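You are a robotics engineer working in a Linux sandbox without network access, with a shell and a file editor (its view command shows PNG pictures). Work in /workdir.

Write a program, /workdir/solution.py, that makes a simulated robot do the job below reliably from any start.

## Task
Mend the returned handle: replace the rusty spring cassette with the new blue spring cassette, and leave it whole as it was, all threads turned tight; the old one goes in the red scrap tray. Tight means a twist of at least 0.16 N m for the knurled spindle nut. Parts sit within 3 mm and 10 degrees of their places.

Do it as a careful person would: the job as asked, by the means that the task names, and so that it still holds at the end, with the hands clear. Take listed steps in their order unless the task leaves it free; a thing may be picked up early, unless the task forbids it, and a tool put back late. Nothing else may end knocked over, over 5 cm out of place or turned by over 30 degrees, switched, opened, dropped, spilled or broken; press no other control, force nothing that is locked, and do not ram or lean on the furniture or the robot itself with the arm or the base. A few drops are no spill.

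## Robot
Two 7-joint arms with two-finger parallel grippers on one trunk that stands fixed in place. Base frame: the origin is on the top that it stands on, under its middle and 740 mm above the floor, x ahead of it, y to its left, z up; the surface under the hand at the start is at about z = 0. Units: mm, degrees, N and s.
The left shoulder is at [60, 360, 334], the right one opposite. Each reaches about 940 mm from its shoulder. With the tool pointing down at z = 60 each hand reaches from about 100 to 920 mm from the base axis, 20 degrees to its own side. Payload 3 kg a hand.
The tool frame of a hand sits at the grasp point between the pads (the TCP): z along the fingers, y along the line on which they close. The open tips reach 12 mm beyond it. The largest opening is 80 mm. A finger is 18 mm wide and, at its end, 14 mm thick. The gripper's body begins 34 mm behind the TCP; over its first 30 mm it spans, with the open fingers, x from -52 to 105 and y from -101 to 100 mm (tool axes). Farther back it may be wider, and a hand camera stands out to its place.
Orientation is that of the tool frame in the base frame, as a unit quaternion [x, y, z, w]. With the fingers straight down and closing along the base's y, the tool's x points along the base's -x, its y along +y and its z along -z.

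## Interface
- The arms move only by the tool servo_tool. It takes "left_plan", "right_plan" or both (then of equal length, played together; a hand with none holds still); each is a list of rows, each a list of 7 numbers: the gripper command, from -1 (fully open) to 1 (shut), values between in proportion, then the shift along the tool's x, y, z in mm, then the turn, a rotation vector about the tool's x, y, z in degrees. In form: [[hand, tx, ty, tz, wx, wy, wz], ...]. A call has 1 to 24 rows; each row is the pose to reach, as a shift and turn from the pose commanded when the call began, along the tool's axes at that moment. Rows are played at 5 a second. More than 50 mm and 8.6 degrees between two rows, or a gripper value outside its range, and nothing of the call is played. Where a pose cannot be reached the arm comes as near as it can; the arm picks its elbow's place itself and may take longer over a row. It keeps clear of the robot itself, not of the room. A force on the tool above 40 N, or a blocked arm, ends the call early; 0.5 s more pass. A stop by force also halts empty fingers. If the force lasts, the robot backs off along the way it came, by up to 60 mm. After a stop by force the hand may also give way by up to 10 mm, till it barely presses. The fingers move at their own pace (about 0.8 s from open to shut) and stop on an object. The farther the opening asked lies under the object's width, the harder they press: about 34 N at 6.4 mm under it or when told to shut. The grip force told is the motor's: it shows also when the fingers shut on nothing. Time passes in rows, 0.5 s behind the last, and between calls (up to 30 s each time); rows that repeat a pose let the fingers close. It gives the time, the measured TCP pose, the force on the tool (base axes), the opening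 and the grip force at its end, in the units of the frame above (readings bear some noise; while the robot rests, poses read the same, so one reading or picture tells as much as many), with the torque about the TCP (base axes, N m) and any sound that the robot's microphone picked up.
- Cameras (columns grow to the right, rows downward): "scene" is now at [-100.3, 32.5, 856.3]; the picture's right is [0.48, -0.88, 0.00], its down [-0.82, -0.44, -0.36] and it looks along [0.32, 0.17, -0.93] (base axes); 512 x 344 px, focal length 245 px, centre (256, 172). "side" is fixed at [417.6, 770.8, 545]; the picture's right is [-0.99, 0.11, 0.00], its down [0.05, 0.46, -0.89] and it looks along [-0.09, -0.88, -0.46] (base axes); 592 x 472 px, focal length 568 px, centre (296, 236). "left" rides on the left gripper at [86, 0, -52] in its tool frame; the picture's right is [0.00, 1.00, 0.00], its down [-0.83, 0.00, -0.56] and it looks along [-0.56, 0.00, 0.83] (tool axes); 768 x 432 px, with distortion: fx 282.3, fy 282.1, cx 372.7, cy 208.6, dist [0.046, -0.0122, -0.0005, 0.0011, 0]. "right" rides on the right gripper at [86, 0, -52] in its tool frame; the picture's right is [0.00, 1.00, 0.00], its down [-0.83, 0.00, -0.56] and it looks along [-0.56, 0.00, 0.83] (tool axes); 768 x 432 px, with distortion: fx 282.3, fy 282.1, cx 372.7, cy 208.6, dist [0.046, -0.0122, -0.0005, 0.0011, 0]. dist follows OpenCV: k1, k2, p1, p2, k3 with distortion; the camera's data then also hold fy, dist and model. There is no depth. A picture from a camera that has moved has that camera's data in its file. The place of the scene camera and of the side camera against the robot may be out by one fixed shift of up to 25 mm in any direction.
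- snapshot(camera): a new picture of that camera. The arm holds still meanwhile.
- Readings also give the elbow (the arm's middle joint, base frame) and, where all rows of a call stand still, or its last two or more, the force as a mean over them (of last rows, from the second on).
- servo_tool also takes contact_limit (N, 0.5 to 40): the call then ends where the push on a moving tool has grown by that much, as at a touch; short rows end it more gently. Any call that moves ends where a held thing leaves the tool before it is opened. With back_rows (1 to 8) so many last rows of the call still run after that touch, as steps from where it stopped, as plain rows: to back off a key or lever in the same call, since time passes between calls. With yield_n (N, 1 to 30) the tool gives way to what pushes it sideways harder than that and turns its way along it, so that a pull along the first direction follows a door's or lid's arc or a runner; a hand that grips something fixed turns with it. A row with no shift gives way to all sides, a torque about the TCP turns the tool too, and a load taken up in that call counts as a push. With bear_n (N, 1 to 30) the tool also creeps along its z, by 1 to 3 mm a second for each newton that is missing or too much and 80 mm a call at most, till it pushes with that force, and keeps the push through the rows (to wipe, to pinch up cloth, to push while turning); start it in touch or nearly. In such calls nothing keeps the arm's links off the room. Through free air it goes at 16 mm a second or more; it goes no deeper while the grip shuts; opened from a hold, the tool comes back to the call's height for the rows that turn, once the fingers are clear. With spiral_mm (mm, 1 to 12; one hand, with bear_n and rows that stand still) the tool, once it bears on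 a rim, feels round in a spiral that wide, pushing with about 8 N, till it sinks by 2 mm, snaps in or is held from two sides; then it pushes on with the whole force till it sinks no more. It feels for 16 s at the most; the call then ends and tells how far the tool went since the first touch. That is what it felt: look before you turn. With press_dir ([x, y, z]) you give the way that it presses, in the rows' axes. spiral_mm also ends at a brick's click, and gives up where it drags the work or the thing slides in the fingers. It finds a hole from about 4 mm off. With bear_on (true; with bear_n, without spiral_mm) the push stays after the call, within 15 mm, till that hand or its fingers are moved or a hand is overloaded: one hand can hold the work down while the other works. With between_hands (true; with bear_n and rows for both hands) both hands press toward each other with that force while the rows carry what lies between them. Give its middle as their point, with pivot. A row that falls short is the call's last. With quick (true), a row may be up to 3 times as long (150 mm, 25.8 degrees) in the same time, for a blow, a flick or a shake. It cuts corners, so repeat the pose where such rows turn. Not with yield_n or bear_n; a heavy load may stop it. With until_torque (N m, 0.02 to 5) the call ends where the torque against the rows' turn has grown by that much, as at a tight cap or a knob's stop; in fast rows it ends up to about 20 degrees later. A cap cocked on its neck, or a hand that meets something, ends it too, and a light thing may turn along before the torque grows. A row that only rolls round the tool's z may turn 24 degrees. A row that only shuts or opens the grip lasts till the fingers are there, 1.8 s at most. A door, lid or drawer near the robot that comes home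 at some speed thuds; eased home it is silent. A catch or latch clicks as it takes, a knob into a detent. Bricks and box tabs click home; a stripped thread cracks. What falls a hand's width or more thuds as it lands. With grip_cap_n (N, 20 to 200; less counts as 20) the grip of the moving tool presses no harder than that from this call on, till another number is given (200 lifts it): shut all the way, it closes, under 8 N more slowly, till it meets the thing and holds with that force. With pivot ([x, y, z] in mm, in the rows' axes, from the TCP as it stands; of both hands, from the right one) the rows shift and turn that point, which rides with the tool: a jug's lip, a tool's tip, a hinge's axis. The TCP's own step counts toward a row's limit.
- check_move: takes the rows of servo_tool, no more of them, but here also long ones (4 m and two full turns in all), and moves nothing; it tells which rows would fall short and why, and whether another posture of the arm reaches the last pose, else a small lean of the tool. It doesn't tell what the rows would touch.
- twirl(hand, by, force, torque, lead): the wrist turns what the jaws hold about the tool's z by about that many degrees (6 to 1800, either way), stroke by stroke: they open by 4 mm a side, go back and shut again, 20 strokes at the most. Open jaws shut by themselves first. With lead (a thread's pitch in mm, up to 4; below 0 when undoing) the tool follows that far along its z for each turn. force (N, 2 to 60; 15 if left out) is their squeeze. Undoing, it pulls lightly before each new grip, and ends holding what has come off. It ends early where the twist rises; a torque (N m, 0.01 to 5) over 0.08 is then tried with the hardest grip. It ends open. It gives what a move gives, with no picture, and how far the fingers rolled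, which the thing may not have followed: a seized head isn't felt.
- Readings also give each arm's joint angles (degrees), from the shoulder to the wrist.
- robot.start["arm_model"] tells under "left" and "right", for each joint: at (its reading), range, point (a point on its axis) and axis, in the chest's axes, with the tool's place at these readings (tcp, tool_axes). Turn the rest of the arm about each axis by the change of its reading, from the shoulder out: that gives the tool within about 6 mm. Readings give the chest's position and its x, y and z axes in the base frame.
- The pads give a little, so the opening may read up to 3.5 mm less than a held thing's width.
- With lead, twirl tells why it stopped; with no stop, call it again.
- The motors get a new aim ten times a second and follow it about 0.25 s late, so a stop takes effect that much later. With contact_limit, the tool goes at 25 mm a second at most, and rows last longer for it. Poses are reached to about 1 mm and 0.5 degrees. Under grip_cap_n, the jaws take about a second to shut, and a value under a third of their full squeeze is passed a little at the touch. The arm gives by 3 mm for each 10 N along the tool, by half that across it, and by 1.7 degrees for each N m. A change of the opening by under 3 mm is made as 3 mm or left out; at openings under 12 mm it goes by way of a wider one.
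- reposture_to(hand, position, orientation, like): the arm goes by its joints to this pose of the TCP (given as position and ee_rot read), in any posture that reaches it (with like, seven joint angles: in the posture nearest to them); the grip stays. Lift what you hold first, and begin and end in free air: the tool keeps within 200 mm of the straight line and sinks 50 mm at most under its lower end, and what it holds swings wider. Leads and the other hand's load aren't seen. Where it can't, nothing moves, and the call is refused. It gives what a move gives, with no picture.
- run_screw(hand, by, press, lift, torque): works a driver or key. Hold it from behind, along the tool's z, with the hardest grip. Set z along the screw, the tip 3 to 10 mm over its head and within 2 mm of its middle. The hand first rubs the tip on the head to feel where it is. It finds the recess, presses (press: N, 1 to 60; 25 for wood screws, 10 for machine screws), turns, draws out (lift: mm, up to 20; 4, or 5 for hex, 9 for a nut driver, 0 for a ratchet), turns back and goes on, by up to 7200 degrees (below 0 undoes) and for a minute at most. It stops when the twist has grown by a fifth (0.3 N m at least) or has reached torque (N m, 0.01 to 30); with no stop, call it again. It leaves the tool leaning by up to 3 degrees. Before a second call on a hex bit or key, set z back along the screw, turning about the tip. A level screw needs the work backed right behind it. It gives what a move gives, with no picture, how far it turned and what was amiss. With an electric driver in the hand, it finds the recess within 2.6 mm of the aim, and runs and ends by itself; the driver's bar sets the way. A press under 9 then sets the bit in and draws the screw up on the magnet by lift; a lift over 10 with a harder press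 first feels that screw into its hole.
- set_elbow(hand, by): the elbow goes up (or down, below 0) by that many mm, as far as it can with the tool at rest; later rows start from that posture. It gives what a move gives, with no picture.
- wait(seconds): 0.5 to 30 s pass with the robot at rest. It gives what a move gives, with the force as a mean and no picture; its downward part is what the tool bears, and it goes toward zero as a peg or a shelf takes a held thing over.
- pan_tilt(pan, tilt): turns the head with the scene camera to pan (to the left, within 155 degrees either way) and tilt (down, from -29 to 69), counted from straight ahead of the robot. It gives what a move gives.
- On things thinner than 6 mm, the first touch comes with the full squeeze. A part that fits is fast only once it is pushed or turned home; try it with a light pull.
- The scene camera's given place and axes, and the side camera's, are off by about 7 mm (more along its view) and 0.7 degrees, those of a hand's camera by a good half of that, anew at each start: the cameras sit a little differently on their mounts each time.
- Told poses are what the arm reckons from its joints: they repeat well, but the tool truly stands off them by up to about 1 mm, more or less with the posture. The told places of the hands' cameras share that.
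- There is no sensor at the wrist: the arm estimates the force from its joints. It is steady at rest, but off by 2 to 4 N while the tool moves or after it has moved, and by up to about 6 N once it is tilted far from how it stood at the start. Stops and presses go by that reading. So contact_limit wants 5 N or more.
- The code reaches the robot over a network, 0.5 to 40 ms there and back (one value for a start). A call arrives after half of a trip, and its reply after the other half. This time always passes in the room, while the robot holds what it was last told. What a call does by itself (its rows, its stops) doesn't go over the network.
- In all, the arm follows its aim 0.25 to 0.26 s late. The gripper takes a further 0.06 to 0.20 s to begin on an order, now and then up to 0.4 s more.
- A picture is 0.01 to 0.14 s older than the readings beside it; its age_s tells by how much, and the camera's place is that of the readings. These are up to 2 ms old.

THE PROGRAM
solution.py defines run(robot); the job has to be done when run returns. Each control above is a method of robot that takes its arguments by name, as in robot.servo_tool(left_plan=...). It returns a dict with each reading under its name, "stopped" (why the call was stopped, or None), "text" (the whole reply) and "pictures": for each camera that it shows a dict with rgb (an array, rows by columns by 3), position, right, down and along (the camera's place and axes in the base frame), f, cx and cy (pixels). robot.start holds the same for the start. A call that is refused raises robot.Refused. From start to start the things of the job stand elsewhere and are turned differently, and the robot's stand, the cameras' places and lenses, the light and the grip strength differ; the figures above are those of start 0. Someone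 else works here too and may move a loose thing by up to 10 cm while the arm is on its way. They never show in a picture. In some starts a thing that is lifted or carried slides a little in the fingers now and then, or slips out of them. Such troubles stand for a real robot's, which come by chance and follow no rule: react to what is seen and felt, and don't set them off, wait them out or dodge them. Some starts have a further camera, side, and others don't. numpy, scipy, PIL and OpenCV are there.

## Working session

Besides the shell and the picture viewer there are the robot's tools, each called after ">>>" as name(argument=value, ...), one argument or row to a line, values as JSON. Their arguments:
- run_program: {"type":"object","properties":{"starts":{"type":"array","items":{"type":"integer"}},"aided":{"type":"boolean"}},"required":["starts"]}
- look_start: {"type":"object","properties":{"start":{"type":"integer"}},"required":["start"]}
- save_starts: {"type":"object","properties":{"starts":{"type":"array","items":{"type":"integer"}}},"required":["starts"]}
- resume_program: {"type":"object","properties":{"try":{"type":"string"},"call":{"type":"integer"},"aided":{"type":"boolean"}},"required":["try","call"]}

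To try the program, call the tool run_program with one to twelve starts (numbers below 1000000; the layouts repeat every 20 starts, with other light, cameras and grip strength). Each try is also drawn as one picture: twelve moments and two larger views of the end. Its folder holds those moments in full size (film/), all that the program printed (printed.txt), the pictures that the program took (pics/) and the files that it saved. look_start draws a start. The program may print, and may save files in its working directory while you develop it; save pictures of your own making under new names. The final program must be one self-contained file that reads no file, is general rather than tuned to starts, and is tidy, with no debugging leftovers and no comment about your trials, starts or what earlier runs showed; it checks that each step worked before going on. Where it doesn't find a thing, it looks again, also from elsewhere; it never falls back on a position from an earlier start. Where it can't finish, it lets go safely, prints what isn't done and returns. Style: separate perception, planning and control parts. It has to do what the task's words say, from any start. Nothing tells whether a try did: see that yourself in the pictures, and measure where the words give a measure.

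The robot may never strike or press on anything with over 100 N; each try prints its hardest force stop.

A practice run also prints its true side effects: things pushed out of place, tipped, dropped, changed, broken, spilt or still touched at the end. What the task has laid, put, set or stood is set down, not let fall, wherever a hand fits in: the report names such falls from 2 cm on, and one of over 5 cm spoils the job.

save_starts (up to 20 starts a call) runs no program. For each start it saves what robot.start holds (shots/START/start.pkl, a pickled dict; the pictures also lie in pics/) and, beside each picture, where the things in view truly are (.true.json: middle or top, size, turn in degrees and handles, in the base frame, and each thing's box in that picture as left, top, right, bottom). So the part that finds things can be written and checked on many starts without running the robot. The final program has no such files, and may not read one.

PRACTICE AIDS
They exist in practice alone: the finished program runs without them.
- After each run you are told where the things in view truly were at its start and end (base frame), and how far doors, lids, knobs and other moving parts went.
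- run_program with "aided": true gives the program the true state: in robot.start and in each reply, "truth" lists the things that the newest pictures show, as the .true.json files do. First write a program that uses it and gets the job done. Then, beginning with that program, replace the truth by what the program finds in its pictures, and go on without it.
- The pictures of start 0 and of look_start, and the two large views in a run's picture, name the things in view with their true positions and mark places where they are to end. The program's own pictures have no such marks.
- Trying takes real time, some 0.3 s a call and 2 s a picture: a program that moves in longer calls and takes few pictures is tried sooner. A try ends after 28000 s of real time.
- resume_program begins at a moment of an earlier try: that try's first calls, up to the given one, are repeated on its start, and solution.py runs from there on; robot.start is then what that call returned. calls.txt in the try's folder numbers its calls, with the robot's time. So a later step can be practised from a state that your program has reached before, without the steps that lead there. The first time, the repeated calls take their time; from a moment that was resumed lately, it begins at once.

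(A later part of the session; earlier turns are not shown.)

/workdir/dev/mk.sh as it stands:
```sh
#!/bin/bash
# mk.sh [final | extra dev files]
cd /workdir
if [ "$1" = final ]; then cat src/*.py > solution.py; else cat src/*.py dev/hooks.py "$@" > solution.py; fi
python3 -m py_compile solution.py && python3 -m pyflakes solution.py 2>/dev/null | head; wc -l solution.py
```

```bash
cd /workdir && for d in runs/057_*; do echo "== $d"; grep -E "^LANDED|Trying again|Stopped|Traceback" $d/printed.txt | sed -E 's/array//g; s/[][(),]//g; s/\. / /g; s/ +/ /g; s/leaflet.*#/#/' | cut -c1-130; done; dev/mk.sh final; python3 dev/unused.py; md5sum solution.py; cp -r src bak/src_058; cp solution.py bak/solution_058.py
```

```text
== runs/057_start41
LANDED 5 144 17 'tilt' 0 found 4 143 17 0 #124
LANDED -45 175 7 'tilt' 180 found -47 173 6 0 #161
LANDED -26 183 7 'tilt' 180 found -27 184 6 0 #197
== runs/057_start44
LANDED -16 168 12 'tilt' 17 found -18 167 12 17 #122
LANDED -29 184 7 'tilt' 0 found -32 184 6 0 #184
LANDED -28 172 7 'tilt' 0 found -27 174 6 0 #224
== runs/057_start47
LANDED 12 171 7 'tilt' 0 found 10 173 7 0 #125
LANDED -45 175 7 'tilt' 0 found -43 178 6 0 #163
LANDED -6 165 12 'tilt' 18 found -3 165 12 19 #199
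The rusty spring cassette: it has slipped out of the fingers Trying again.
== runs/057_start48
LANDED 30 182 7 'tilt' 0 found 28 182 6 0 #132
LANDED 12 173 7 'tilt' 0 found 10 175 6 0 #170
LANDED 6 180 7 'tilt' 180 found 6 177 6 0 #208
== runs/057_start53
LANDED -26 181 7 'tilt' 0 found -29 181 6 0 #148
LANDED 28 181 7 'tilt' 0 found 28 184 6 0 #204
LANDED -10 167 12 'tilt' 17 found -9 167 12 17 #270
== runs/057_start59
LANDED 24 169 7 'tilt' 0 found 21 170 6 0 #108
LANDED -36 167 12 'tilt' 16 found -35 169 12 19 #150
LANDED 1 169 11 'tilt' 14 found 3 171 11 16 #216
The rusty spring cassette: the jaws did not close on it Trying again.
2033 solution.py
arg tray _part
nodoc __init__ 16
nodoc scores 9
long stances 28
nodoc __init__ 9
long approach 29
e6de0e7675e50bb12fcbcec2258da66a  solution.py
```

>>> run_program(
  starts=[200,201,202,203,204,205,206,207,208,209],
)

```text
start 200: the program ran to its end; ended at 782 s after 284 calls; force stops 0; side effects: none; picture: runs/058_start200/film.png
truly, at the start (base frame, mm): blue spring cassette middle [23.0, -157.0, 7.0], turned 40.0 degrees; dust cup middle [200.0, -70.0, 100.0], turned -90.0 degrees; red scrap tray top [190.0, 210.0, 4.0], turned -90.0 degrees; foam block middle [770.0, 290.0, 130.0]; test bin middle [520.0, -550.0, 38.0], turned -93.0 degrees; handle leaflet middle [484.0, -49.0, 133.0], turned -87.0 degrees; foam block middle [870.0, 290.0, 130.0]; returns carton middle [520.0, 360.0, 65.0], turned -88.0 degrees; open lock box middle [900.0, -30.0, 155.0], turned 90.0 degrees
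truly, at the end (base frame, mm): blue spring cassette middle [200.0, -73.0, 87.0], turned -90.0 degrees; dust cup middle [200.0, -70.0, 100.0], turned 30.0 degrees; rusty spring cassette middle [185.0, 211.0, 11.0], turned 150.0 degrees; red scrap tray top [190.0, 210.0, 4.0], turned -90.0 degrees
Done: find the handle, the tray and the new cassette
Done: take off the dust cup
Done: take off the nut
Done: take off the stop cam
Done: put the rusty cassette in the scrap tray
The blue spring cassette: the hand fell short of its place. Trying again.
Done: fit the blue cassette
Done: fit the stop cam
Done: fit the nut and turn it tight
Done: press on the dust cup

start 201: the program ran to its end; ended at 642 s after 172 calls; force stops 0; side effects: none; picture: runs/058_start201/film.png
truly, at the start (base frame, mm): blue spring cassette middle [358.0, -275.0, 7.0], turned -49.0 degrees; dust cup middle [300.0, -20.0, 100.0], turned -90.0 degrees; red scrap tray top [290.0, 260.0, 4.0], turned -90.0 degrees; test bin middle [620.0, -500.0, 38.0], turned -93.0 degrees; handle leaflet middle [539.0, 37.0, 133.0], turned -80.0 degrees; returns carton middle [620.0, 410.0, 65.0], turned -88.0 degrees; foam block middle [870.0, 340.0, 130.0]
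truly, at the end (base frame, mm): blue spring cassette middle [300.0, -22.0, 87.0], turned -90.0 degrees; dust cup middle [300.0, -20.0, 100.0], turned -60.0 degrees; rusty spring cassette middle [308.0, 259.0, 11.0], turned 3.0 degrees; red scrap tray top [290.0, 260.0, 4.0], turned -90.0 degrees
Done: find the handle, the tray and the new cassette
Done: take off the dust cup
Done: take off the nut
Done: take off the stop cam
Done: put the rusty cassette in the scrap tray
Done: fit the blue cassette
Done: fit the stop cam
Done: fit the nut and turn it tight
Done: press on the dust cup

start 202: the program ran to its end; ended at 763 s after 248 calls; force stops 0; side effects: none; picture: runs/058_start202/film.png
truly, at the start (base frame, mm): blue spring cassette middle [183.0, -262.0, 7.0], turned -34.0 degrees; dust cup middle [250.0, -20.0, 100.0], turned -90.0 degrees; red scrap tray top [240.0, 260.0, 4.0], turned -90.0 degrees; handle leaflet middle [439.0, -103.0, 133.0], turned -100.0 degrees; test bin middle [570.0, -500.0, 38.0], turned -93.0 degrees; returns carton middle [570.0, 410.0, 65.0], turned -88.0 degrees
truly, at the end (base frame, mm): blue spring cassette middle [250.0, -23.0, 87.0], turned -90.0 degrees; dust cup middle [250.0, -20.0, 100.0], turned 0.0 degrees; rusty spring cassette middle [242.0, 261.0, 11.0], turned 0.0 degrees; red scrap tray top [240.0, 260.0, 4.0], turned -90.0 degrees
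Done: find the handle, the tray and the new cassette
Done: take off the dust cup
Done: take off the nut
Done: take off the stop cam
Done: put the rusty cassette in the scrap tray
Done: fit the blue cassette
Done: fit the stop cam
Done: fit the nut and turn it tight
Done: press on the dust cup

start 203: the program ran to its end; ended at 765 s after 261 calls; force stops 0; side effects: none; picture: runs/058_start203/film.png
truly, at the start (base frame, mm): blue spring cassette middle [182.0, -86.0, 7.0], turned -166.0 degrees; dust cup middle [300.0, -70.0, 100.0], turned -90.0 degrees; red scrap tray top [290.0, 210.0, 4.0], turned -90.0 degrees; returns carton middle [620.0, 360.0, 65.0], turned -88.0 degrees; handle leaflet middle [487.0, -124.0, 133.0], turned -93.0 degrees; test bin middle [620.0, -550.0, 38.0], turned -93.0 degrees; foam block middle [870.0, 290.0, 130.0]; red scrap tray middle [290.0, 210.0, 13.0], turned -90.0 degrees
truly, at the end (base frame, mm): blue spring cassette middle [300.0, -72.0, 87.0], turned -90.0 degrees; dust cup middle [300.0, -70.0, 100.0], turned -60.0 degrees; rusty spring cassette middle [315.0, 210.0, 11.0], turned 1.0 degrees; red scrap tray top [290.0, 210.0, 4.0], turned -90.0 degrees
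Done: find the handle, the tray and the new cassette
Done: take off the dust cup
The spindle nut: it is not seen where it should be. Trying again.
Done: take off the nut
Done: take off the stop cam
Done: put the rusty cassette in the scrap tray
Done: fit the blue cassette
Done: fit the stop cam
Done: fit the nut and turn it tight
Done: press on the dust cup

start 204: the program ran to its end; ended at 631 s after 169 calls; force stops 0; side effects: none; picture: runs/058_start204/film.png
truly, at the start (base frame, mm): blue spring cassette middle [351.0, -225.0, 7.0], turned 161.0 degrees; dust cup middle [300.0, -20.0, 100.0], turned -90.0 degrees; red scrap tray top [290.0, 260.0, 4.0], turned -90.0 degrees; returns carton middle [620.0, 410.0, 65.0], turned -88.0 degrees; handle leaflet middle [537.0, -37.0, 133.0], turned -91.0 degrees; foam block middle [870.0, 340.0, 130.0]; red scrap tray middle [290.0, 260.0, 13.0], turned -90.0 degrees
truly, at the end (base frame, mm): blue spring cassette middle [300.0, -23.0, 87.0], turned -90.0 degrees; dust cup middle [300.0, -20.0, 100.0], turned -135.0 degrees; rusty spring cassette middle [308.0, 260.0, 11.0], turned -2.0 degrees; red scrap tray top [290.0, 260.0, 4.0], turned -90.0 degrees
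Done: find the handle, the tray and the new cassette
Done: take off the dust cup
Done: take off the nut
Done: take off the stop cam
Done: put the rusty cassette in the scrap tray
Done: fit the blue cassette
Done: fit the stop cam
Done: fit the nut and turn it tight
Done: press on the dust cup

start 205: the program ran to its end; ended at 726 s after 240 calls; force stops 0; side effects: none; picture: runs/058_start205/film.png
truly, at the start (base frame, mm): blue spring cassette middle [192.0, -250.0, 7.0], turned -164.0 degrees; dust cup middle [250.0, 80.0, 100.0], turned -90.0 degrees; red scrap tray top [240.0, 360.0, 4.0], turned -90.0 degrees; returns carton middle [570.0, 510.0, 65.0], turned -88.0 degrees; handle leaflet middle [460.0, 124.0, 133.0], turned -90.0 degrees; foam block middle [820.0, 440.0, 130.0]; red scrap tray middle [240.0, 360.0, 13.0], turned -90.0 degrees
truly, at the end (base frame, mm): blue spring cassette middle [250.0, 77.0, 87.0], turned -90.0 degrees; dust cup middle [250.0, 80.0, 100.0], turned -90.0 degrees; rusty spring cassette middle [241.0, 360.0, 11.0], turned -33.0 degrees; red scrap tray top [240.0, 360.0, 4.0], turned -90.0 degrees; returns carton middle [570.0, 510.0, 65.0], turned -88.0 degrees
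Done: find the handle, the tray and the new cassette
Done: take off the dust cup
Done: take off the nut
Done: take off the stop cam
Done: put the rusty cassette in the scrap tray
The blue spring cassette: the jaws did not close on it. Trying again.
Done: fit the blue cassette
Done: fit the stop cam
Done: fit the nut and turn it tight
Done: press on the dust cup

start 206: the program ran to its end; ended at 744 s after 234 calls; force stops 0; side effects: none; picture: runs/058_start206/film.png
truly, at the start (base frame, mm): blue spring cassette middle [212.0, 18.0, 7.0], turned -126.0 degrees; dust cup middle [300.0, -20.0, 100.0], turned -90.0 degrees; red scrap tray top [290.0, 260.0, 4.0], turned -90.0 degrees; returns carton middle [620.0, 410.0, 65.0], turned -88.0 degrees; handle leaflet middle [503.0, 8.0, 133.0], turned -81.0 degrees; red scrap tray middle [290.0, 260.0, 13.0], turned -90.0 degrees
truly, at the end (base frame, mm): blue spring cassette middle [300.0, -23.0, 87.0], turned -91.0 degrees; dust cup middle [300.0, -20.0, 100.0], turned -179.0 degrees; rusty spring cassette middle [307.0, 259.0, 11.0], turned -1.0 degrees; red scrap tray top [290.0, 260.0, 4.0], turned -90.0 degrees
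Done: find the handle, the tray and the new cassette
Done: take off the dust cup
Done: take off the nut
Done: take off the stop cam
Done: put the rusty cassette in the scrap tray
The blue spring cassette: it has slipped out of the fingers. Trying again.
Done: fit the blue cassette
Done: fit the stop cam
Done: fit the nut and turn it tight
The dust cup: it has slipped out of the fingers. Trying again.
Done: press on the dust cup

start 207: the program ran to its end; ended at 626 s after 176 calls; force stops 0; side effects: none; picture: runs/058_start207/film.png
truly, at the start (base frame, mm): blue spring cassette middle [293.0, -276.0, 7.0], turned -120.0 degrees; dust cup middle [300.0, -20.0, 100.0], turned -90.0 degrees; red scrap tray top [290.0, 260.0, 4.0], turned -90.0 degrees; handle leaflet middle [520.0, 1.0, 133.0], turned -94.0 degrees; foam block middle [870.0, 340.0, 130.0]; test bin middle [620.0, -500.0, 38.0], turned -93.0 degrees; returns carton middle [620.0, 410.0, 65.0], turned -88.0 degrees; foam block middle [970.0, 340.0, 130.0]
truly, at the end (base frame, mm): blue spring cassette middle [300.0, -23.0, 87.0], turned -90.0 degrees; dust cup middle [300.0, -20.0, 100.0], turned -59.0 degrees; rusty spring cassette middle [306.0, 260.0, 11.0], turned -8.0 degrees; red scrap tray top [290.0, 260.0, 4.0], turned -90.0 degrees
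Done: find the handle, the tray and the new cassette
Done: take off the dust cup
Done: take off the nut
Done: take off the stop cam
Done: put the rusty cassette in the scrap tray
Done: fit the blue cassette
Done: fit the stop cam
Done: fit the nut and turn it tight
Done: press on the dust cup

start 208: the program ran to its end; ended at 828 s after 252 calls; force stops 0; side effects: none; picture: runs/058_start208/film.png
truly, at the start (base frame, mm): blue spring cassette middle [362.0, -179.0, 7.0], turned 12.0 degrees; dust cup middle [250.0, -70.0, 100.0], turned -90.0 degrees; red scrap tray top [240.0, 210.0, 4.0], turned -90.0 degrees; foam block middle [820.0, 290.0, 130.0]; handle leaflet middle [561.0, -152.0, 133.0], turned -89.0 degrees; foam block middle [920.0, 290.0, 130.0]; returns carton middle [570.0, 360.0, 65.0], turned -88.0 degrees; open lock box middle [950.0, -30.0, 155.0], turned 90.0 degrees; foam block middle [1020.0, 290.0, 130.0]
truly, at the end (base frame, mm): blue spring cassette middle [250.0, -72.0, 87.0], turned -91.0 degrees; dust cup middle [250.0, -70.0, 100.0], turned -150.0 degrees; rusty spring cassette middle [255.0, 210.0, 11.0], turned -6.0 degrees; red scrap tray top [240.0, 210.0, 4.0], turned -90.0 degrees; test bin middle [570.0, -550.0, 38.0], turned -93.0 degrees
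Done: find the handle, the tray and the new cassette
Done: take off the dust cup
The spindle nut: it has slipped out of the fingers. Trying again.
Done: take off the nut
Done: take off the stop cam
Done: put the rusty cassette in the scrap tray
Done: fit the blue cassette
Done: fit the stop cam
Done: fit the nut and turn it tight
Done: press on the dust cup

start 209: the program ran to its end; ended at 654 s after 188 calls; force stops 0; side effects: none; picture: runs/058_start209/film.png
truly, at the start (base frame, mm): blue spring cassette middle [162.0, -210.0, 7.0], turned 79.0 degrees; dust cup middle [300.0, -20.0, 100.0], turned -90.0 degrees; red scrap tray top [290.0, 260.0, 4.0], turned -90.0 degrees; handle leaflet middle [568.0, -97.0, 133.0], turned -101.0 degrees; returns carton middle [620.0, 410.0, 65.0], turned -88.0 degrees; foam block middle [870.0, 340.0, 130.0]; test bin middle [620.0, -500.0, 38.0], turned -93.0 degrees; foam block middle [970.0, 340.0, 130.0]; red scrap tray middle [290.0, 260.0, 13.0], turned -90.0 degrees
truly, at the end (base frame, mm): blue spring cassette middle [300.0, -23.0, 87.0], turned -88.0 degrees; dust cup middle [300.0, -20.0, 100.0], turned -31.0 degrees; rusty spring cassette middle [307.0, 261.0, 11.0], turned -1.0 degrees; red scrap tray top [290.0, 260.0, 4.0], turned -90.0 degrees
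Done: find the handle, the tray and the new cassette
Done: take off the dust cup
Done: take off the nut
Done: take off the stop cam
Done: put the rusty cassette in the scrap tray
Done: fit the blue cassette
Done: fit the stop cam
Done: fit the nut and turn it tight
The dust cup: it has slipped out of the fingers. Trying again.
Done: press on the dust cup
```

```bash
cd /workdir && cat dev/under.py | head -30; python3 dev/under.py 058 200,200,-70 201,300,-20 202,250,-20 203,300,-70 204,300,-20 205,250,80 206,300,-20 207,300,-20 208,250,-70 209,300,-20
```

```text
# under.py RUNPREFIX: for each try the look after the blue, the cam, the nut and the cup went on the spindle
import sys,re; sys.path.insert(0,'/workdir/dev')
exec(open('/workdir/dev/tp.py').read())
ims=[]
for a in sys.argv[2:]:
    n,x,y=a.split(','); d='/workdir/runs/%s_start%s'%(sys.argv[1],n); h=np.array([float(x),float(y),100])
    pics=sorted((f for f in glob.glob(d+'/pics/*.png') if '/000_' not in f), key=lambda f:int(f.split('/')[-1].split('_')[0]))
    near=[]
    for f in pics:
        p=load(f); v=View(p,np.zeros(6)); tcp=(v.told[:3,3]+157*v.told[:3,2])
        if np.linalg.norm((tcp-h)[:2])<32 and v.told[2,3]<245: near.append((f,p,v))
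    for f,p,v in near[-4:]:
        u=v.project(h[None])[0].astype(int); im=cv2.copyMakeBorder(p['rgb'],200,200,200,200,0)[u[1]+130:u[1]+270,u[0]+130:u[0]+270]
        im=cv2.resize(im,None,fx=1.35,fy=1.35,interpolation=cv2.INTER_CUBIC); cv2.putText(im,n+':'+f.split('/')[-1][:3],(3,12),0,.4,(255,255,0),1); ims.append(im)
sheet(ims,8)
```

View /workdir/v/a.png

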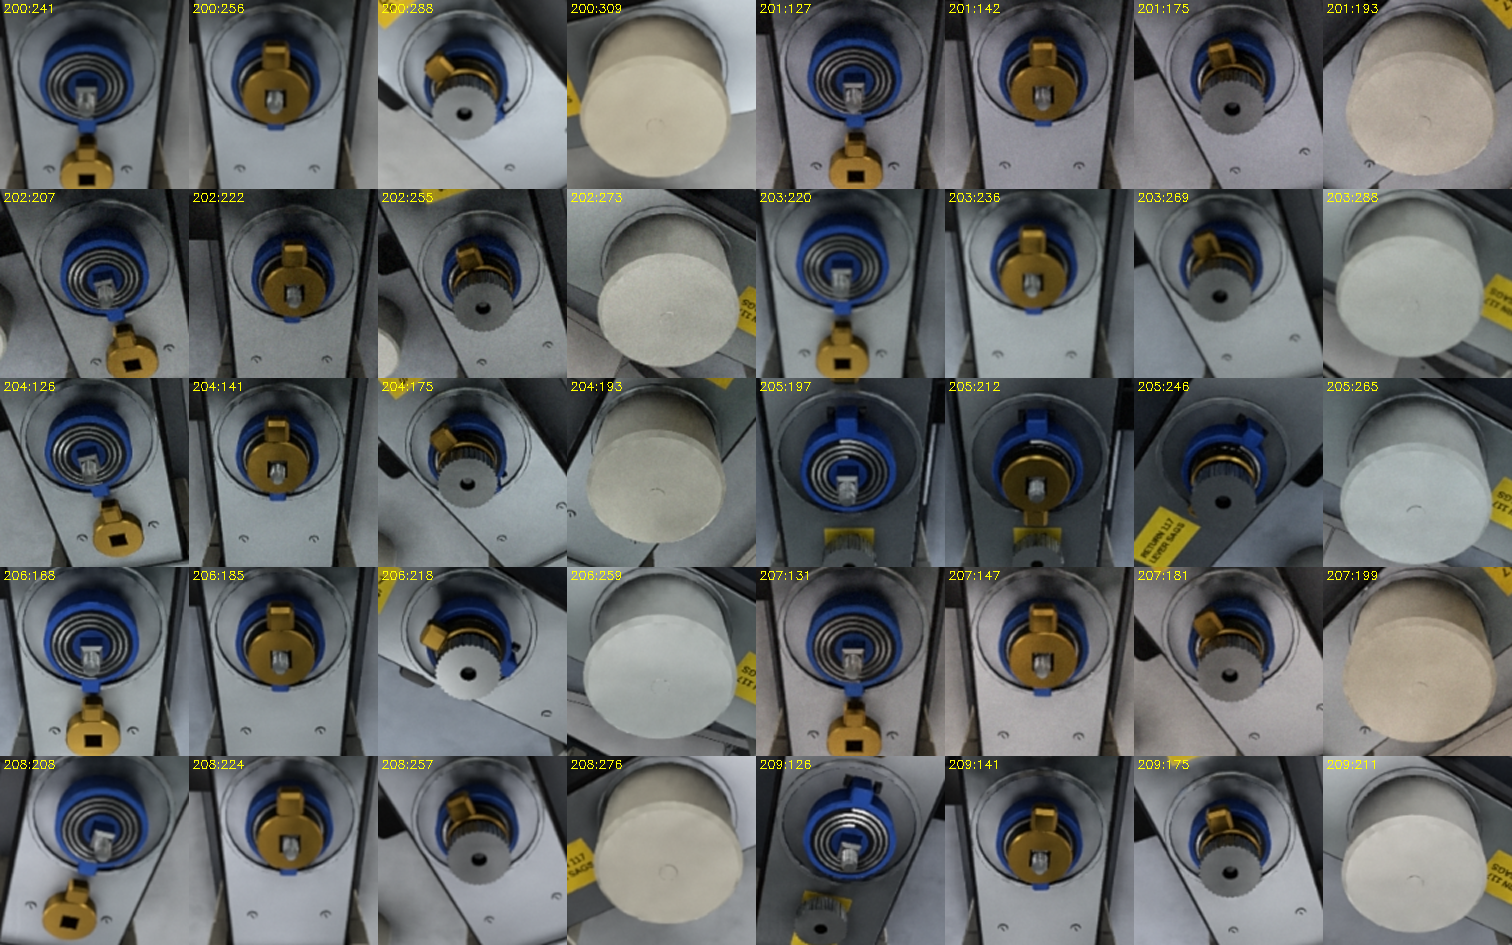

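>>> run_program(
  starts=[210,211,212,213,214,215,216,217,218,219],
)

```text
start 210: the program ran to its end; ended at 807 s after 260 calls; force stops 1, the hardest at 43 N; side effects: none; picture: runs/059_start210/film.png
truly, at the start (base frame, mm): blue spring cassette middle [334.0, -247.0, 7.0], turned 85.0 degrees; dust cup middle [200.0, -20.0, 100.0], turned -90.0 degrees; red scrap tray top [190.0, 260.0, 4.0], turned -90.0 degrees; foam block middle [770.0, 340.0, 130.0]; handle leaflet middle [511.0, -78.0, 133.0], turned -90.0 degrees; foam block middle [870.0, 340.0, 130.0]; returns carton middle [520.0, 410.0, 65.0], turned -88.0 degrees; test bin middle [520.0, -500.0, 38.0], turned -93.0 degrees; foam block middle [970.0, 340.0, 130.0]; open lock box middle [900.0, 20.0, 155.0], turned 90.0 degrees
truly, at the end (base frame, mm): blue spring cassette middle [200.0, -22.0, 87.0], turned -89.0 degrees; dust cup middle [200.0, -20.0, 100.0], turned 119.0 degrees; rusty spring cassette middle [202.0, 263.0, 11.0], turned 180.0 degrees; red scrap tray top [190.0, 260.0, 4.0], turned -90.0 degrees
Done: find the handle, the tray and the new cassette
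Done: take off the dust cup
Done: take off the nut
Done: take off the stop cam
Done: put the rusty cassette in the scrap tray
Done: fit the blue cassette
Done: fit the stop cam
Done: fit the nut and turn it tight
The dust cup: it does not snap home. Trying again.
Done: press on the dust cup

start 211: the program ran to its end; ended at 640 s after 184 calls; force stops 0; side effects: none; picture: runs/059_start211/film.png
truly, at the start (base frame, mm): blue spring cassette middle [364.0, -225.0, 7.0], turned 66.0 degrees; dust cup middle [300.0, -20.0, 100.0], turned -90.0 degrees; red scrap tray top [290.0, 260.0, 4.0], turned -90.0 degrees; handle leaflet middle [554.0, 25.0, 133.0], turned -101.0 degrees; returns carton middle [620.0, 410.0, 65.0], turned -88.0 degrees; red scrap tray middle [290.0, 260.0, 13.0], turned -90.0 degrees; foam block middle [870.0, 340.0, 130.0]; test bin middle [620.0, -500.0, 38.0], turned -93.0 degrees
truly, at the end (base frame, mm): blue spring cassette middle [300.0, -22.0, 87.0], turned -90.0 degrees; dust cup middle [300.0, -20.0, 100.0], turned -105.0 degrees; rusty spring cassette middle [307.0, 262.0, 11.0], turned 3.0 degrees; red scrap tray top [290.0, 260.0, 4.0], turned -90.0 degrees
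Done: find the handle, the tray and the new cassette
Done: take off the dust cup
Done: take off the nut
The stop cam: it has slipped out of the fingers. Trying again.
Done: take off the stop cam
Done: put the rusty cassette in the scrap tray
Done: fit the blue cassette
Done: fit the stop cam
Done: fit the nut and turn it tight
Done: press on the dust cup

start 212: the program ran to its end; ended at 629 s after 181 calls; force stops 0; side effects: none; picture: runs/059_start212/film.png
truly, at the start (base frame, mm): blue spring cassette middle [396.0, 30.0, 7.0], turned 148.0 degrees; dust cup middle [300.0, -20.0, 100.0], turned -90.0 degrees; red scrap tray top [290.0, 260.0, 4.0], turned -90.0 degrees; handle leaflet middle [576.0, -1.0, 133.0], turned -80.0 degrees; returns carton middle [620.0, 410.0, 65.0], turned -88.0 degrees; red scrap tray middle [290.0, 260.0, 13.0], turned -90.0 degrees
truly, at the end (base frame, mm): blue spring cassette middle [300.0, -23.0, 87.0], turned -89.0 degrees; dust cup middle [300.0, -20.0, 100.0], turned -75.0 degrees; rusty spring cassette middle [307.0, 259.0, 11.0], turned -1.0 degrees; red scrap tray top [290.0, 260.0, 4.0], turned -90.0 degrees
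Done: find the handle, the tray and the new cassette
Done: take off the dust cup
Done: take off the nut
Done: take off the stop cam
Done: put the rusty cassette in the scrap tray
Done: fit the blue cassette
Done: fit the stop cam
Done: fit the nut and turn it tight
Done: press on the dust cup

start 213: the program ran to its end; ended at 626 s after 176 calls; force stops 0; side effects: none; picture: runs/059_start213/film.png
truly, at the start (base frame, mm): blue spring cassette middle [133.0, -135.0, 7.0], turned -4.0 degrees; dust cup middle [300.0, -120.0, 100.0], turned -90.0 degrees; red scrap tray top [290.0, 160.0, 4.0], turned -90.0 degrees; handle leaflet middle [582.0, -152.0, 133.0], turned -96.0 degrees; returns carton middle [620.0, 310.0, 65.0], turned -88.0 degrees; test bin middle [620.0, -600.0, 38.0], turned -93.0 degrees; foam block middle [870.0, 240.0, 130.0]
truly, at the end (base frame, mm): blue spring cassette middle [300.0, -122.0, 87.0], turned -90.0 degrees; dust cup middle [300.0, -120.0, 100.0], turned -90.0 degrees; rusty spring cassette middle [307.0, 161.0, 11.0], turned -1.0 degrees; red scrap tray top [290.0, 160.0, 4.0], turned -90.0 degrees; test bin middle [620.0, -600.0, 38.0], turned -93.0 degrees
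Done: find the handle, the tray and the new cassette
Done: take off the dust cup
Done: take off the nut
Done: take off the stop cam
Done: put the rusty cassette in the scrap tray
Done: fit the blue cassette
Done: fit the stop cam
Done: fit the nut and turn it tight
Done: press on the dust cup

start 214: the program ran to its end; ended at 695 s after 236 calls; force stops 0; side effects: none; picture: runs/059_start214/film.png
truly, at the start (base frame, mm): blue spring cassette middle [250.0, -181.0, 7.0], turned -146.0 degrees; dust cup middle [250.0, 30.0, 100.0], turned -90.0 degrees; red scrap tray top [240.0, 310.0, 4.0], turned -90.0 degrees; handle leaflet middle [553.0, -47.0, 133.0], turned -93.0 degrees; returns carton middle [570.0, 460.0, 65.0], turned -88.0 degrees; foam block middle [820.0, 390.0, 130.0]; red scrap tray middle [240.0, 310.0, 13.0], turned -90.0 degrees
truly, at the end (base frame, mm): blue spring cassette middle [250.0, 28.0, 87.0], turned -92.0 degrees; dust cup middle [250.0, 30.0, 100.0], turned -30.0 degrees; rusty spring cassette middle [242.0, 310.0, 11.0], turned -23.0 degrees; red scrap tray top [240.0, 310.0, 4.0], turned -90.0 degrees; returns carton middle [570.0, 460.0, 65.0], turned -88.0 degrees
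Done: find the handle, the tray and the new cassette
Done: take off the dust cup
Done: take off the nut
The stop cam: it has slipped out of the fingers. Trying again.
Done: take off the stop cam
Done: put the rusty cassette in the scrap tray
Done: fit the blue cassette
Done: fit the stop cam
Done: fit the nut and turn it tight
Done: press on the dust cup

start 215: the program ran to its end; ended at 741 s after 238 calls; force stops 0; side effects: none; picture: runs/059_start215/film.png
truly, at the start (base frame, mm): blue spring cassette middle [37.0, -111.0, 7.0], turned -15.0 degrees; dust cup middle [250.0, 30.0, 100.0], turned -90.0 degrees; red scrap tray top [240.0, 310.0, 4.0], turned -90.0 degrees; handle leaflet middle [457.0, -33.0, 133.0], turned -101.0 degrees; returns carton middle [570.0, 460.0, 65.0], turned -88.0 degrees; foam block middle [820.0, 390.0, 130.0]; red scrap tray middle [240.0, 310.0, 13.0], turned -90.0 degrees
truly, at the end (base frame, mm): blue spring cassette middle [250.0, 27.0, 87.0], turned -89.0 degrees; dust cup middle [250.0, 30.0, 100.0], turned 133.0 degrees; rusty spring cassette middle [237.0, 310.0, 11.0], turned -27.0 degrees; red scrap tray top [240.0, 310.0, 4.0], turned -90.0 degrees; returns carton middle [570.0, 460.0, 65.0], turned -88.0 degrees
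Done: find the handle, the tray and the new cassette
Done: take off the dust cup
Done: take off the nut
Done: take off the stop cam
Done: put the rusty cassette in the scrap tray
Done: fit the blue cassette
Done: fit the stop cam
Done: fit the nut and turn it tight
Done: press on the dust cup

start 216: the program ran to its end; ended at 613 s after 183 calls; force stops 0; side effects: none; picture: runs/059_start216/film.png
truly, at the start (base frame, mm): blue spring cassette middle [348.0, -197.0, 7.0], turned 110.0 degrees; dust cup middle [300.0, 80.0, 100.0], turned -90.0 degrees; red scrap tray top [290.0, 360.0, 4.0], turned -90.0 degrees; returns carton middle [620.0, 510.0, 65.0], turned -88.0 degrees; handle leaflet middle [494.0, 98.0, 133.0], turned -82.0 degrees; red scrap tray middle [290.0, 360.0, 13.0], turned -90.0 degrees; test bin middle [620.0, -400.0, 38.0], turned -93.0 degrees
truly, at the end (base frame, mm): blue spring cassette middle [300.0, 78.0, 87.0], turned -92.0 degrees; dust cup middle [300.0, 80.0, 100.0], turned -45.0 degrees; rusty spring cassette middle [291.0, 361.0, 11.0], turned -3.0 degrees; red scrap tray top [290.0, 360.0, 4.0], turned -90.0 degrees; returns carton middle [620.0, 510.0, 65.0], turned -88.0 degrees
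Done: find the handle, the tray and the new cassette
Done: take off the dust cup
Done: take off the nut
Done: take off the stop cam
Done: put the rusty cassette in the scrap tray
Done: fit the blue cassette
Done: fit the stop cam
Done: fit the nut and turn it tight
Done: press on the dust cup

start 217: the program ran to its end; ended at 725 s after 241 calls; force stops 0; side effects: none; picture: runs/059_start217/film.png
truly, at the start (base frame, mm): blue spring cassette middle [115.0, 28.0, 7.0], turned 88.0 degrees; dust cup middle [250.0, -20.0, 100.0], turned -90.0 degrees; red scrap tray top [240.0, 260.0, 4.0], turned -90.0 degrees; returns carton middle [570.0, 410.0, 65.0], turned -88.0 degrees; handle leaflet middle [499.0, -11.0, 133.0], turned -90.0 degrees; foam block middle [820.0, 340.0, 130.0]; foam block middle [920.0, 340.0, 130.0]
truly, at the end (base frame, mm): blue spring cassette middle [250.0, -23.0, 87.0], turned -90.0 degrees; dust cup middle [250.0, -20.0, 100.0], turned 179.0 degrees; rusty spring cassette middle [255.0, 261.0, 11.0], turned 0.0 degrees; red scrap tray top [240.0, 260.0, 4.0], turned -90.0 degrees; test bin middle [570.0, -500.0, 38.0], turned -93.0 degrees
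Done: find the handle, the tray and the new cassette
The dust cup: it has slipped out of the fingers. Trying again.
Done: take off the dust cup
Done: take off the nut
Done: take off the stop cam
Done: put the rusty cassette in the scrap tray
Done: fit the blue cassette
Done: fit the stop cam
Done: fit the nut and turn it tight
Done: press on the dust cup

start 218: the program ran to its end; ended at 712 s after 227 calls; force stops 1, the hardest at 40 N; side effects: none; picture: runs/059_start218/film.png
truly, at the start (base frame, mm): blue spring cassette middle [359.0, -122.0, 7.0], turned -111.0 degrees; dust cup middle [250.0, -170.0, 100.0], turned -90.0 degrees; red scrap tray top [240.0, 110.0, 4.0], turned -90.0 degrees; handle leaflet middle [531.0, -184.0, 133.0], turned -96.0 degrees; test bin middle [570.0, -650.0, 38.0], turned -93.0 degrees; returns carton middle [570.0, 260.0, 65.0], turned -88.0 degrees
truly, at the end (base frame, mm): blue spring cassette middle [250.0, -172.0, 87.0], turned -89.0 degrees; dust cup middle [250.0, -170.0, 100.0], turned 90.0 degrees; rusty spring cassette middle [236.0, 109.0, 11.0], turned 178.0 degrees; red scrap tray top [240.0, 110.0, 4.0], turned -90.0 degrees; test bin middle [570.0, -650.0, 38.0], turned -93.0 degrees
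Done: find the handle, the tray and the new cassette
Done: take off the dust cup
Done: take off the nut
Done: take off the stop cam
Done: put the rusty cassette in the scrap tray
Done: fit the blue cassette
Done: fit the stop cam
Done: fit the nut and turn it tight
The dust cup: the jaws did not close on it. Trying again.
Done: press on the dust cup

start 219: the program ran to its end; ended at 712 s after 209 calls; force stops 0; side effects: none; picture: runs/059_start219/film.png
truly, at the start (base frame, mm): blue spring cassette middle [182.0, -147.0, 7.0], turned 120.0 degrees; dust cup middle [300.0, 30.0, 100.0], turned -90.0 degrees; red scrap tray top [290.0, 310.0, 4.0], turned -90.0 degrees; returns carton middle [620.0, 460.0, 65.0], turned -88.0 degrees; red scrap tray middle [290.0, 310.0, 13.0], turned -90.0 degrees; handle leaflet middle [501.0, -48.0, 133.0], turned -103.0 degrees; test bin middle [620.0, -450.0, 38.0], turned -93.0 degrees
truly, at the end (base frame, mm): blue spring cassette middle [300.0, 28.0, 87.0], turned -89.0 degrees; dust cup middle [300.0, 30.0, 100.0], turned -105.0 degrees; rusty spring cassette middle [292.0, 310.0, 11.0], turned -30.0 degrees; red scrap tray top [290.0, 310.0, 4.0], turned -90.0 degrees
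Done: find the handle, the tray and the new cassette
Done: take off the dust cup
Done: take off the nut
Done: take off the stop cam
Done: put the rusty cassette in the scrap tray
Done: fit the blue cassette
Done: fit the stop cam
Done: fit the nut and turn it tight
Done: press on the dust cup
```

```bash
cd /workdir && md5sum solution.py bak/solution_058.py && wc -l solution.py && ls | head -50 && python3 dev/under.py 059 210,200,-20 211,300,-20 212,300,-20 213,300,-120 214,250,30 215,250,30 216,300,80 217,250,-20 218,250,-170 219,300,30
```

```text
e6de0e7675e50bb12fcbcec2258da66a  solution.py
e6de0e7675e50bb12fcbcec2258da66a  bak/solution_058.py
2033 solution.py
__pycache__
bak
dev
pics
runs
shots
solution.py
src
start0
v
```

View /workdir/v/a.png

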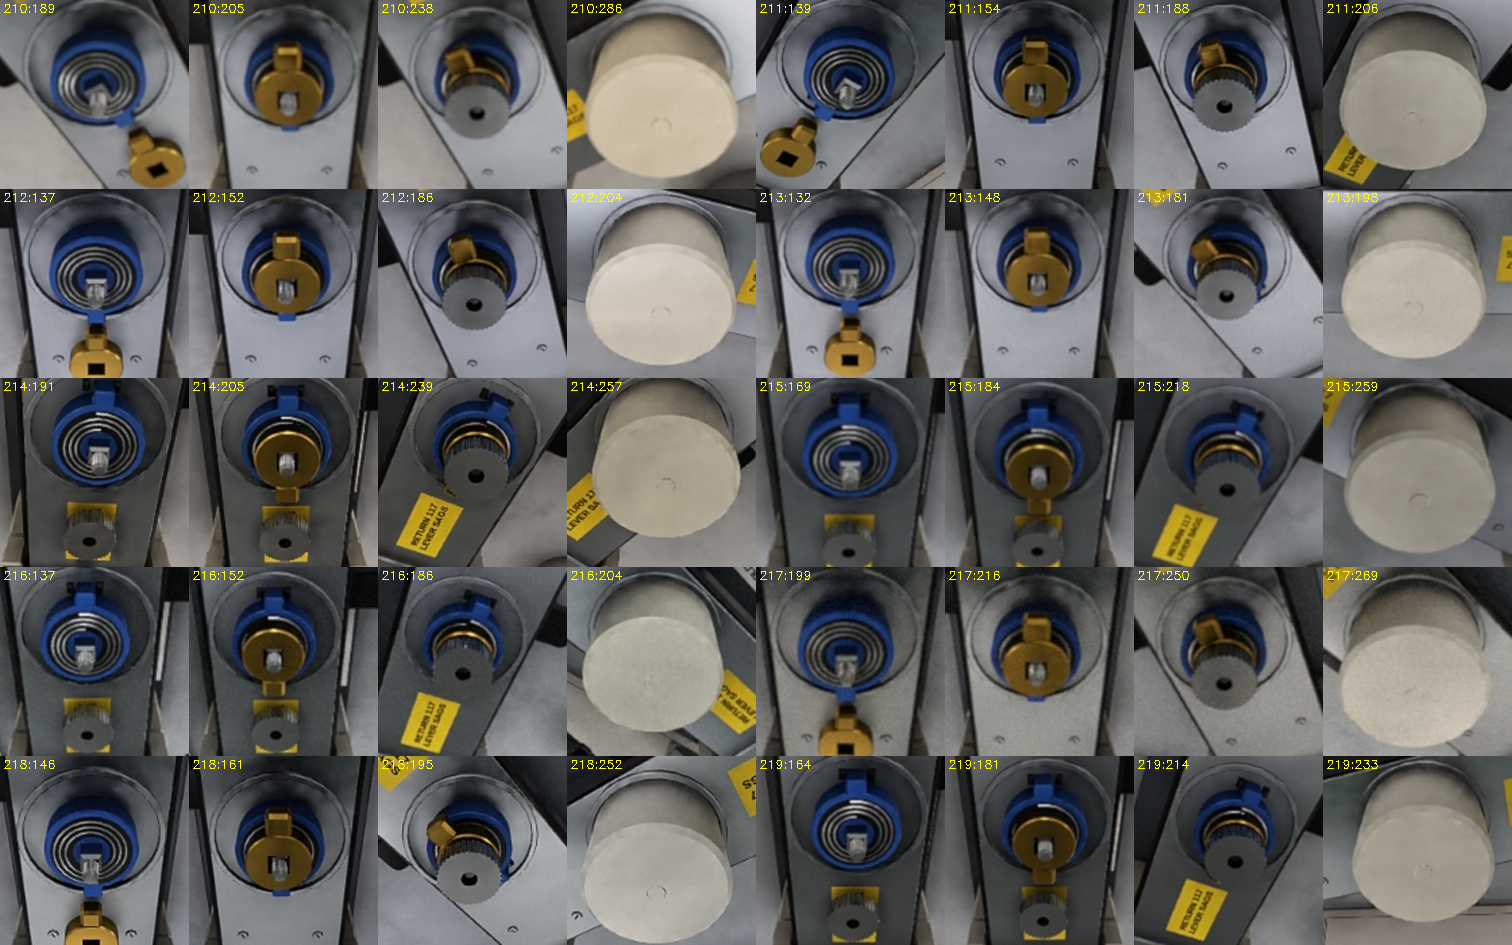

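```bash
cd /workdir && cat dev/under.py && ls runs | tail -30 && ls runs/059* | head -40
```

```text
# under.py RUNPREFIX: for each try the look after the blue, the cam, the nut and the cup went on the spindle
import sys,re; sys.path.insert(0,'/workdir/dev')
exec(open('/workdir/dev/tp.py').read())
ims=[]
for a in sys.argv[2:]:
    n,x,y=a.split(','); d='/workdir/runs/%s_start%s'%(sys.argv[1],n); h=np.array([float(x),float(y),100])
    pics=sorted((f for f in glob.glob(d+'/pics/*.png') if '/000_' not in f), key=lambda f:int(f.split('/')[-1].split('_')[0]))
    near=[]
    for f in pics:
        p=load(f); v=View(p,np.zeros(6)); tcp=(v.told[:3,3]+157*v.told[:3,2])
        if np.linalg.norm((tcp-h)[:2])<32 and v.told[2,3]<245: near.append((f,p,v))
    for f,p,v in near[-4:]:
        u=v.project(h[None])[0].astype(int); im=cv2.copyMakeBorder(p['rgb'],200,200,200,200,0)[u[1]+130:u[1]+270,u[0]+130:u[0]+270]
        im=cv2.resize(im,None,fx=1.35,fy=1.35,interpolation=cv2.INTER_CUBIC); cv2.putText(im,n+':'+f.split('/')[-1][:3],(3,12),0,.4,(255,255,0),1); ims.append(im)
sheet(ims,8)
054_start33
054_start34
055_start24
056_start24
057_start41
057_start44
057_start47
057_start48
057_start53
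057_start59
058_start200
058_start201
058_start202
058_start203
058_start204
058_start205
058_start206
058_start207
058_start208
058_start209
059_start210
059_start211
059_start212
059_start213
059_start214
059_start215
059_start216
059_start217
059_start218
059_start219
runs/059_start210:
calls.txt
film
film.png
pics
printed.txt
solution.py

runs/059_start211:
calls.txt
film
film.png
pics
printed.txt
solution.py

runs/059_start212:
calls.txt
film
film.png
pics
printed.txt
solution.py

runs/059_start213:
calls.txt
film
film.png
pics
printed.txt
solution.py

runs/059_start214:
calls.txt
film
film.png
pics
printed.txt
solution.py
```

```bash
cd /workdir && for d in runs/058_start2* runs/059_start2*; do echo "== $d $(md5sum < $d/solution.py | cut -c1-8)"; cat $d/printed.txt | cut -c1-170; done | head -330; python3 -m py_compile solution.py && echo compiled; grep -nE "open\(|pickle|truth|imwrite|np\.load|np\.save" solution.py
```

```text
== runs/058_start200 e6de0e76
Done: find the handle, the tray and the new cassette
Done: take off the dust cup
Done: take off the nut
Done: take off the stop cam
Done: put the rusty cassette in the scrap tray
The blue spring cassette: the hand fell short of its place. Trying again.
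Done: fit the blue cassette
Done: fit the stop cam
Done: fit the nut and turn it tight
Done: press on the dust cup
== runs/058_start201 e6de0e76
Done: find the handle, the tray and the new cassette
Done: take off the dust cup
Done: take off the nut
Done: take off the stop cam
Done: put the rusty cassette in the scrap tray
Done: fit the blue cassette
Done: fit the stop cam
Done: fit the nut and turn it tight
Done: press on the dust cup
== runs/058_start202 e6de0e76
Done: find the handle, the tray and the new cassette
Done: take off the dust cup
Done: take off the nut
Done: take off the stop cam
Done: put the rusty cassette in the scrap tray
Done: fit the blue cassette
Done: fit the stop cam
Done: fit the nut and turn it tight
Done: press on the dust cup
== runs/058_start203 e6de0e76
Done: find the handle, the tray and the new cassette
Done: take off the dust cup
The spindle nut: it is not seen where it should be. Trying again.
Done: take off the nut
Done: take off the stop cam
Done: put the rusty cassette in the scrap tray
Done: fit the blue cassette
Done: fit the stop cam
Done: fit the nut and turn it tight
Done: press on the dust cup
== runs/058_start204 e6de0e76
Done: find the handle, the tray and the new cassette
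Done: take off the dust cup
Done: take off the nut
Done: take off the stop cam
Done: put the rusty cassette in the scrap tray
Done: fit the blue cassette
Done: fit the stop cam
Done: fit the nut and turn it tight
Done: press on the dust cup
== runs/058_start205 e6de0e76
Done: find the handle, the tray and the new cassette
Done: take off the dust cup
Done: take off the nut
Done: take off the stop cam
Done: put the rusty cassette in the scrap tray
The blue spring cassette: the jaws did not close on it. Trying again.
Done: fit the blue cassette
Done: fit the stop cam
Done: fit the nut and turn it tight
Done: press on the dust cup
== runs/058_start206 e6de0e76
Done: find the handle, the tray and the new cassette
Done: take off the dust cup
Done: take off the nut
Done: take off the stop cam
Done: put the rusty cassette in the scrap tray
The blue spring cassette: it has slipped out of the fingers. Trying again.
Done: fit the blue cassette
Done: fit the stop cam
Done: fit the nut and turn it tight
The dust cup: it has slipped out of the fingers. Trying again.
Done: press on the dust cup
== runs/058_start207 e6de0e76
Done: find the handle, the tray and the new cassette
Done: take off the dust cup
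Done: take off the nut
Done: take off the stop cam
Done: put the rusty cassette in the scrap tray
Done: fit the blue cassette
Done: fit the stop cam
Done: fit the nut and turn it tight
Done: press on the dust cup
== runs/058_start208 e6de0e76
Done: find the handle, the tray and the new cassette
Done: take off the dust cup
The spindle nut: it has slipped out of the fingers. Trying again.
Done: take off the nut
Done: take off the stop cam
Done: put the rusty cassette in the scrap tray
Done: fit the blue cassette
Done: fit the stop cam
Done: fit the nut and turn it tight
Done: press on the dust cup
== runs/058_start209 e6de0e76
Done: find the handle, the tray and the new cassette
Done: take off the dust cup
Done: take off the nut
Done: take off the stop cam
Done: put the rusty cassette in the scrap tray
Done: fit the blue cassette
Done: fit the stop cam
Done: fit the nut and turn it tight
The dust cup: it has slipped out of the fingers. Trying again.
Done: press on the dust cup
== runs/059_start210 e6de0e76
Done: find the handle, the tray and the new cassette
Done: take off the dust cup
Done: take off the nut
Done: take off the stop cam
Done: put the rusty cassette in the scrap tray
Done: fit the blue cassette
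Done: fit the stop cam
Done: fit the nut and turn it tight
The dust cup: it does not snap home. Trying again.
Done: press on the dust cup
== runs/059_start211 e6de0e76
Done: find the handle, the tray and the new cassette
Done: take off the dust cup
Done: take off the nut
The stop cam: it has slipped out of the fingers. Trying again.
Done: take off the stop cam
Done: put the rusty cassette in the scrap tray
Done: fit the blue cassette
Done: fit the stop cam
Done: fit the nut and turn it tight
Done: press on the dust cup
== runs/059_start212 e6de0e76
Done: find the handle, the tray and the new cassette
Done: take off the dust cup
Done: take off the nut
Done: take off the stop cam
Done: put the rusty cassette in the scrap tray
Done: fit the blue cassette
Done: fit the stop cam
Done: fit the nut and turn it tight
Done: press on the dust cup
== runs/059_start213 e6de0e76
Done: find the handle, the tray and the new cassette
Done: take off the dust cup
Done: take off the nut
Done: take off the stop cam
Done: put the rusty cassette in the scrap tray
Done: fit the blue cassette
Done: fit the stop cam
Done: fit the nut and turn it tight
Done: press on the dust cup
== runs/059_start214 e6de0e76
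Done: find the handle, the tray and the new cassette
Done: take off the dust cup
Done: take off the nut
The stop cam: it has slipped out of the fingers. Trying again.
Done: take off the stop cam
Done: put the rusty cassette in the scrap tray
Done: fit the blue cassette
Done: fit the stop cam
Done: fit the nut and turn it tight
Done: press on the dust cup
== runs/059_start215 e6de0e76
Done: find the handle, the tray and the new cassette
Done: take off the dust cup
Done: take off the nut
Done: take off the stop cam
Done: put the rusty cassette in the scrap tray
Done: fit the blue cassette
Done: fit the stop cam
Done: fit the nut and turn it tight
Done: press on the dust cup
== runs/059_start216 e6de0e76
Done: find the handle, the tray and the new cassette
Done: take off the dust cup
Done: take off the nut
Done: take off the stop cam
Done: put the rusty cassette in the scrap tray
Done: fit the blue cassette
Done: fit the stop cam
Done: fit the nut and turn it tight
Done: press on the dust cup
== runs/059_start217 e6de0e76
Done: find the handle, the tray and the new cassette
The dust cup: it has slipped out of the fingers. Trying again.
Done: take off the dust cup
Done: take off the nut
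Done: take off the stop cam
Done: put the rusty cassette in the scrap tray
Done: fit the blue cassette
Done: fit the stop cam
Done: fit the nut and turn it tight
Done: press on the dust cup
== runs/059_start218 e6de0e76
Done: find the handle, the tray and the new cassette
Done: take off the dust cup
Done: take off the nut
Done: take off the stop cam
Done: put the rusty cassette in the scrap tray
Done: fit the blue cassette
Done: fit the stop cam
Done: fit the nut and turn it tight
The dust cup: the jaws did not close on it. Trying again.
Done: press on the dust cup
== runs/059_start219 e6de0e76
Done: find the handle, the tray and the new cassette
Done: take off the dust cup
Done: take off the nut
Done: take off the stop cam
Done: put the rusty cassette in the scrap tray
Done: fit the blue cassette
Done: fit the stop cam
Done: fit the nut and turn it tight
Done: press on the dust cup
compiled
1457:    def open(self, opening):
1581:            self.arm.open(WIDEST)
1815:        arm.open(leg.opening)
1857:            taker.open(part.opening)
1859:            giver.open(part.opening)
1864:            free.open(part.opening)
1890:        arm.open(part.opening)
1919:        arm.open(max(arm.opening, part.opening))
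1935:            arm.open(max(arm.opening, arm.load.part.opening if arm.load else 0))
1997:            arm.open(NUT.opening - 10)
```

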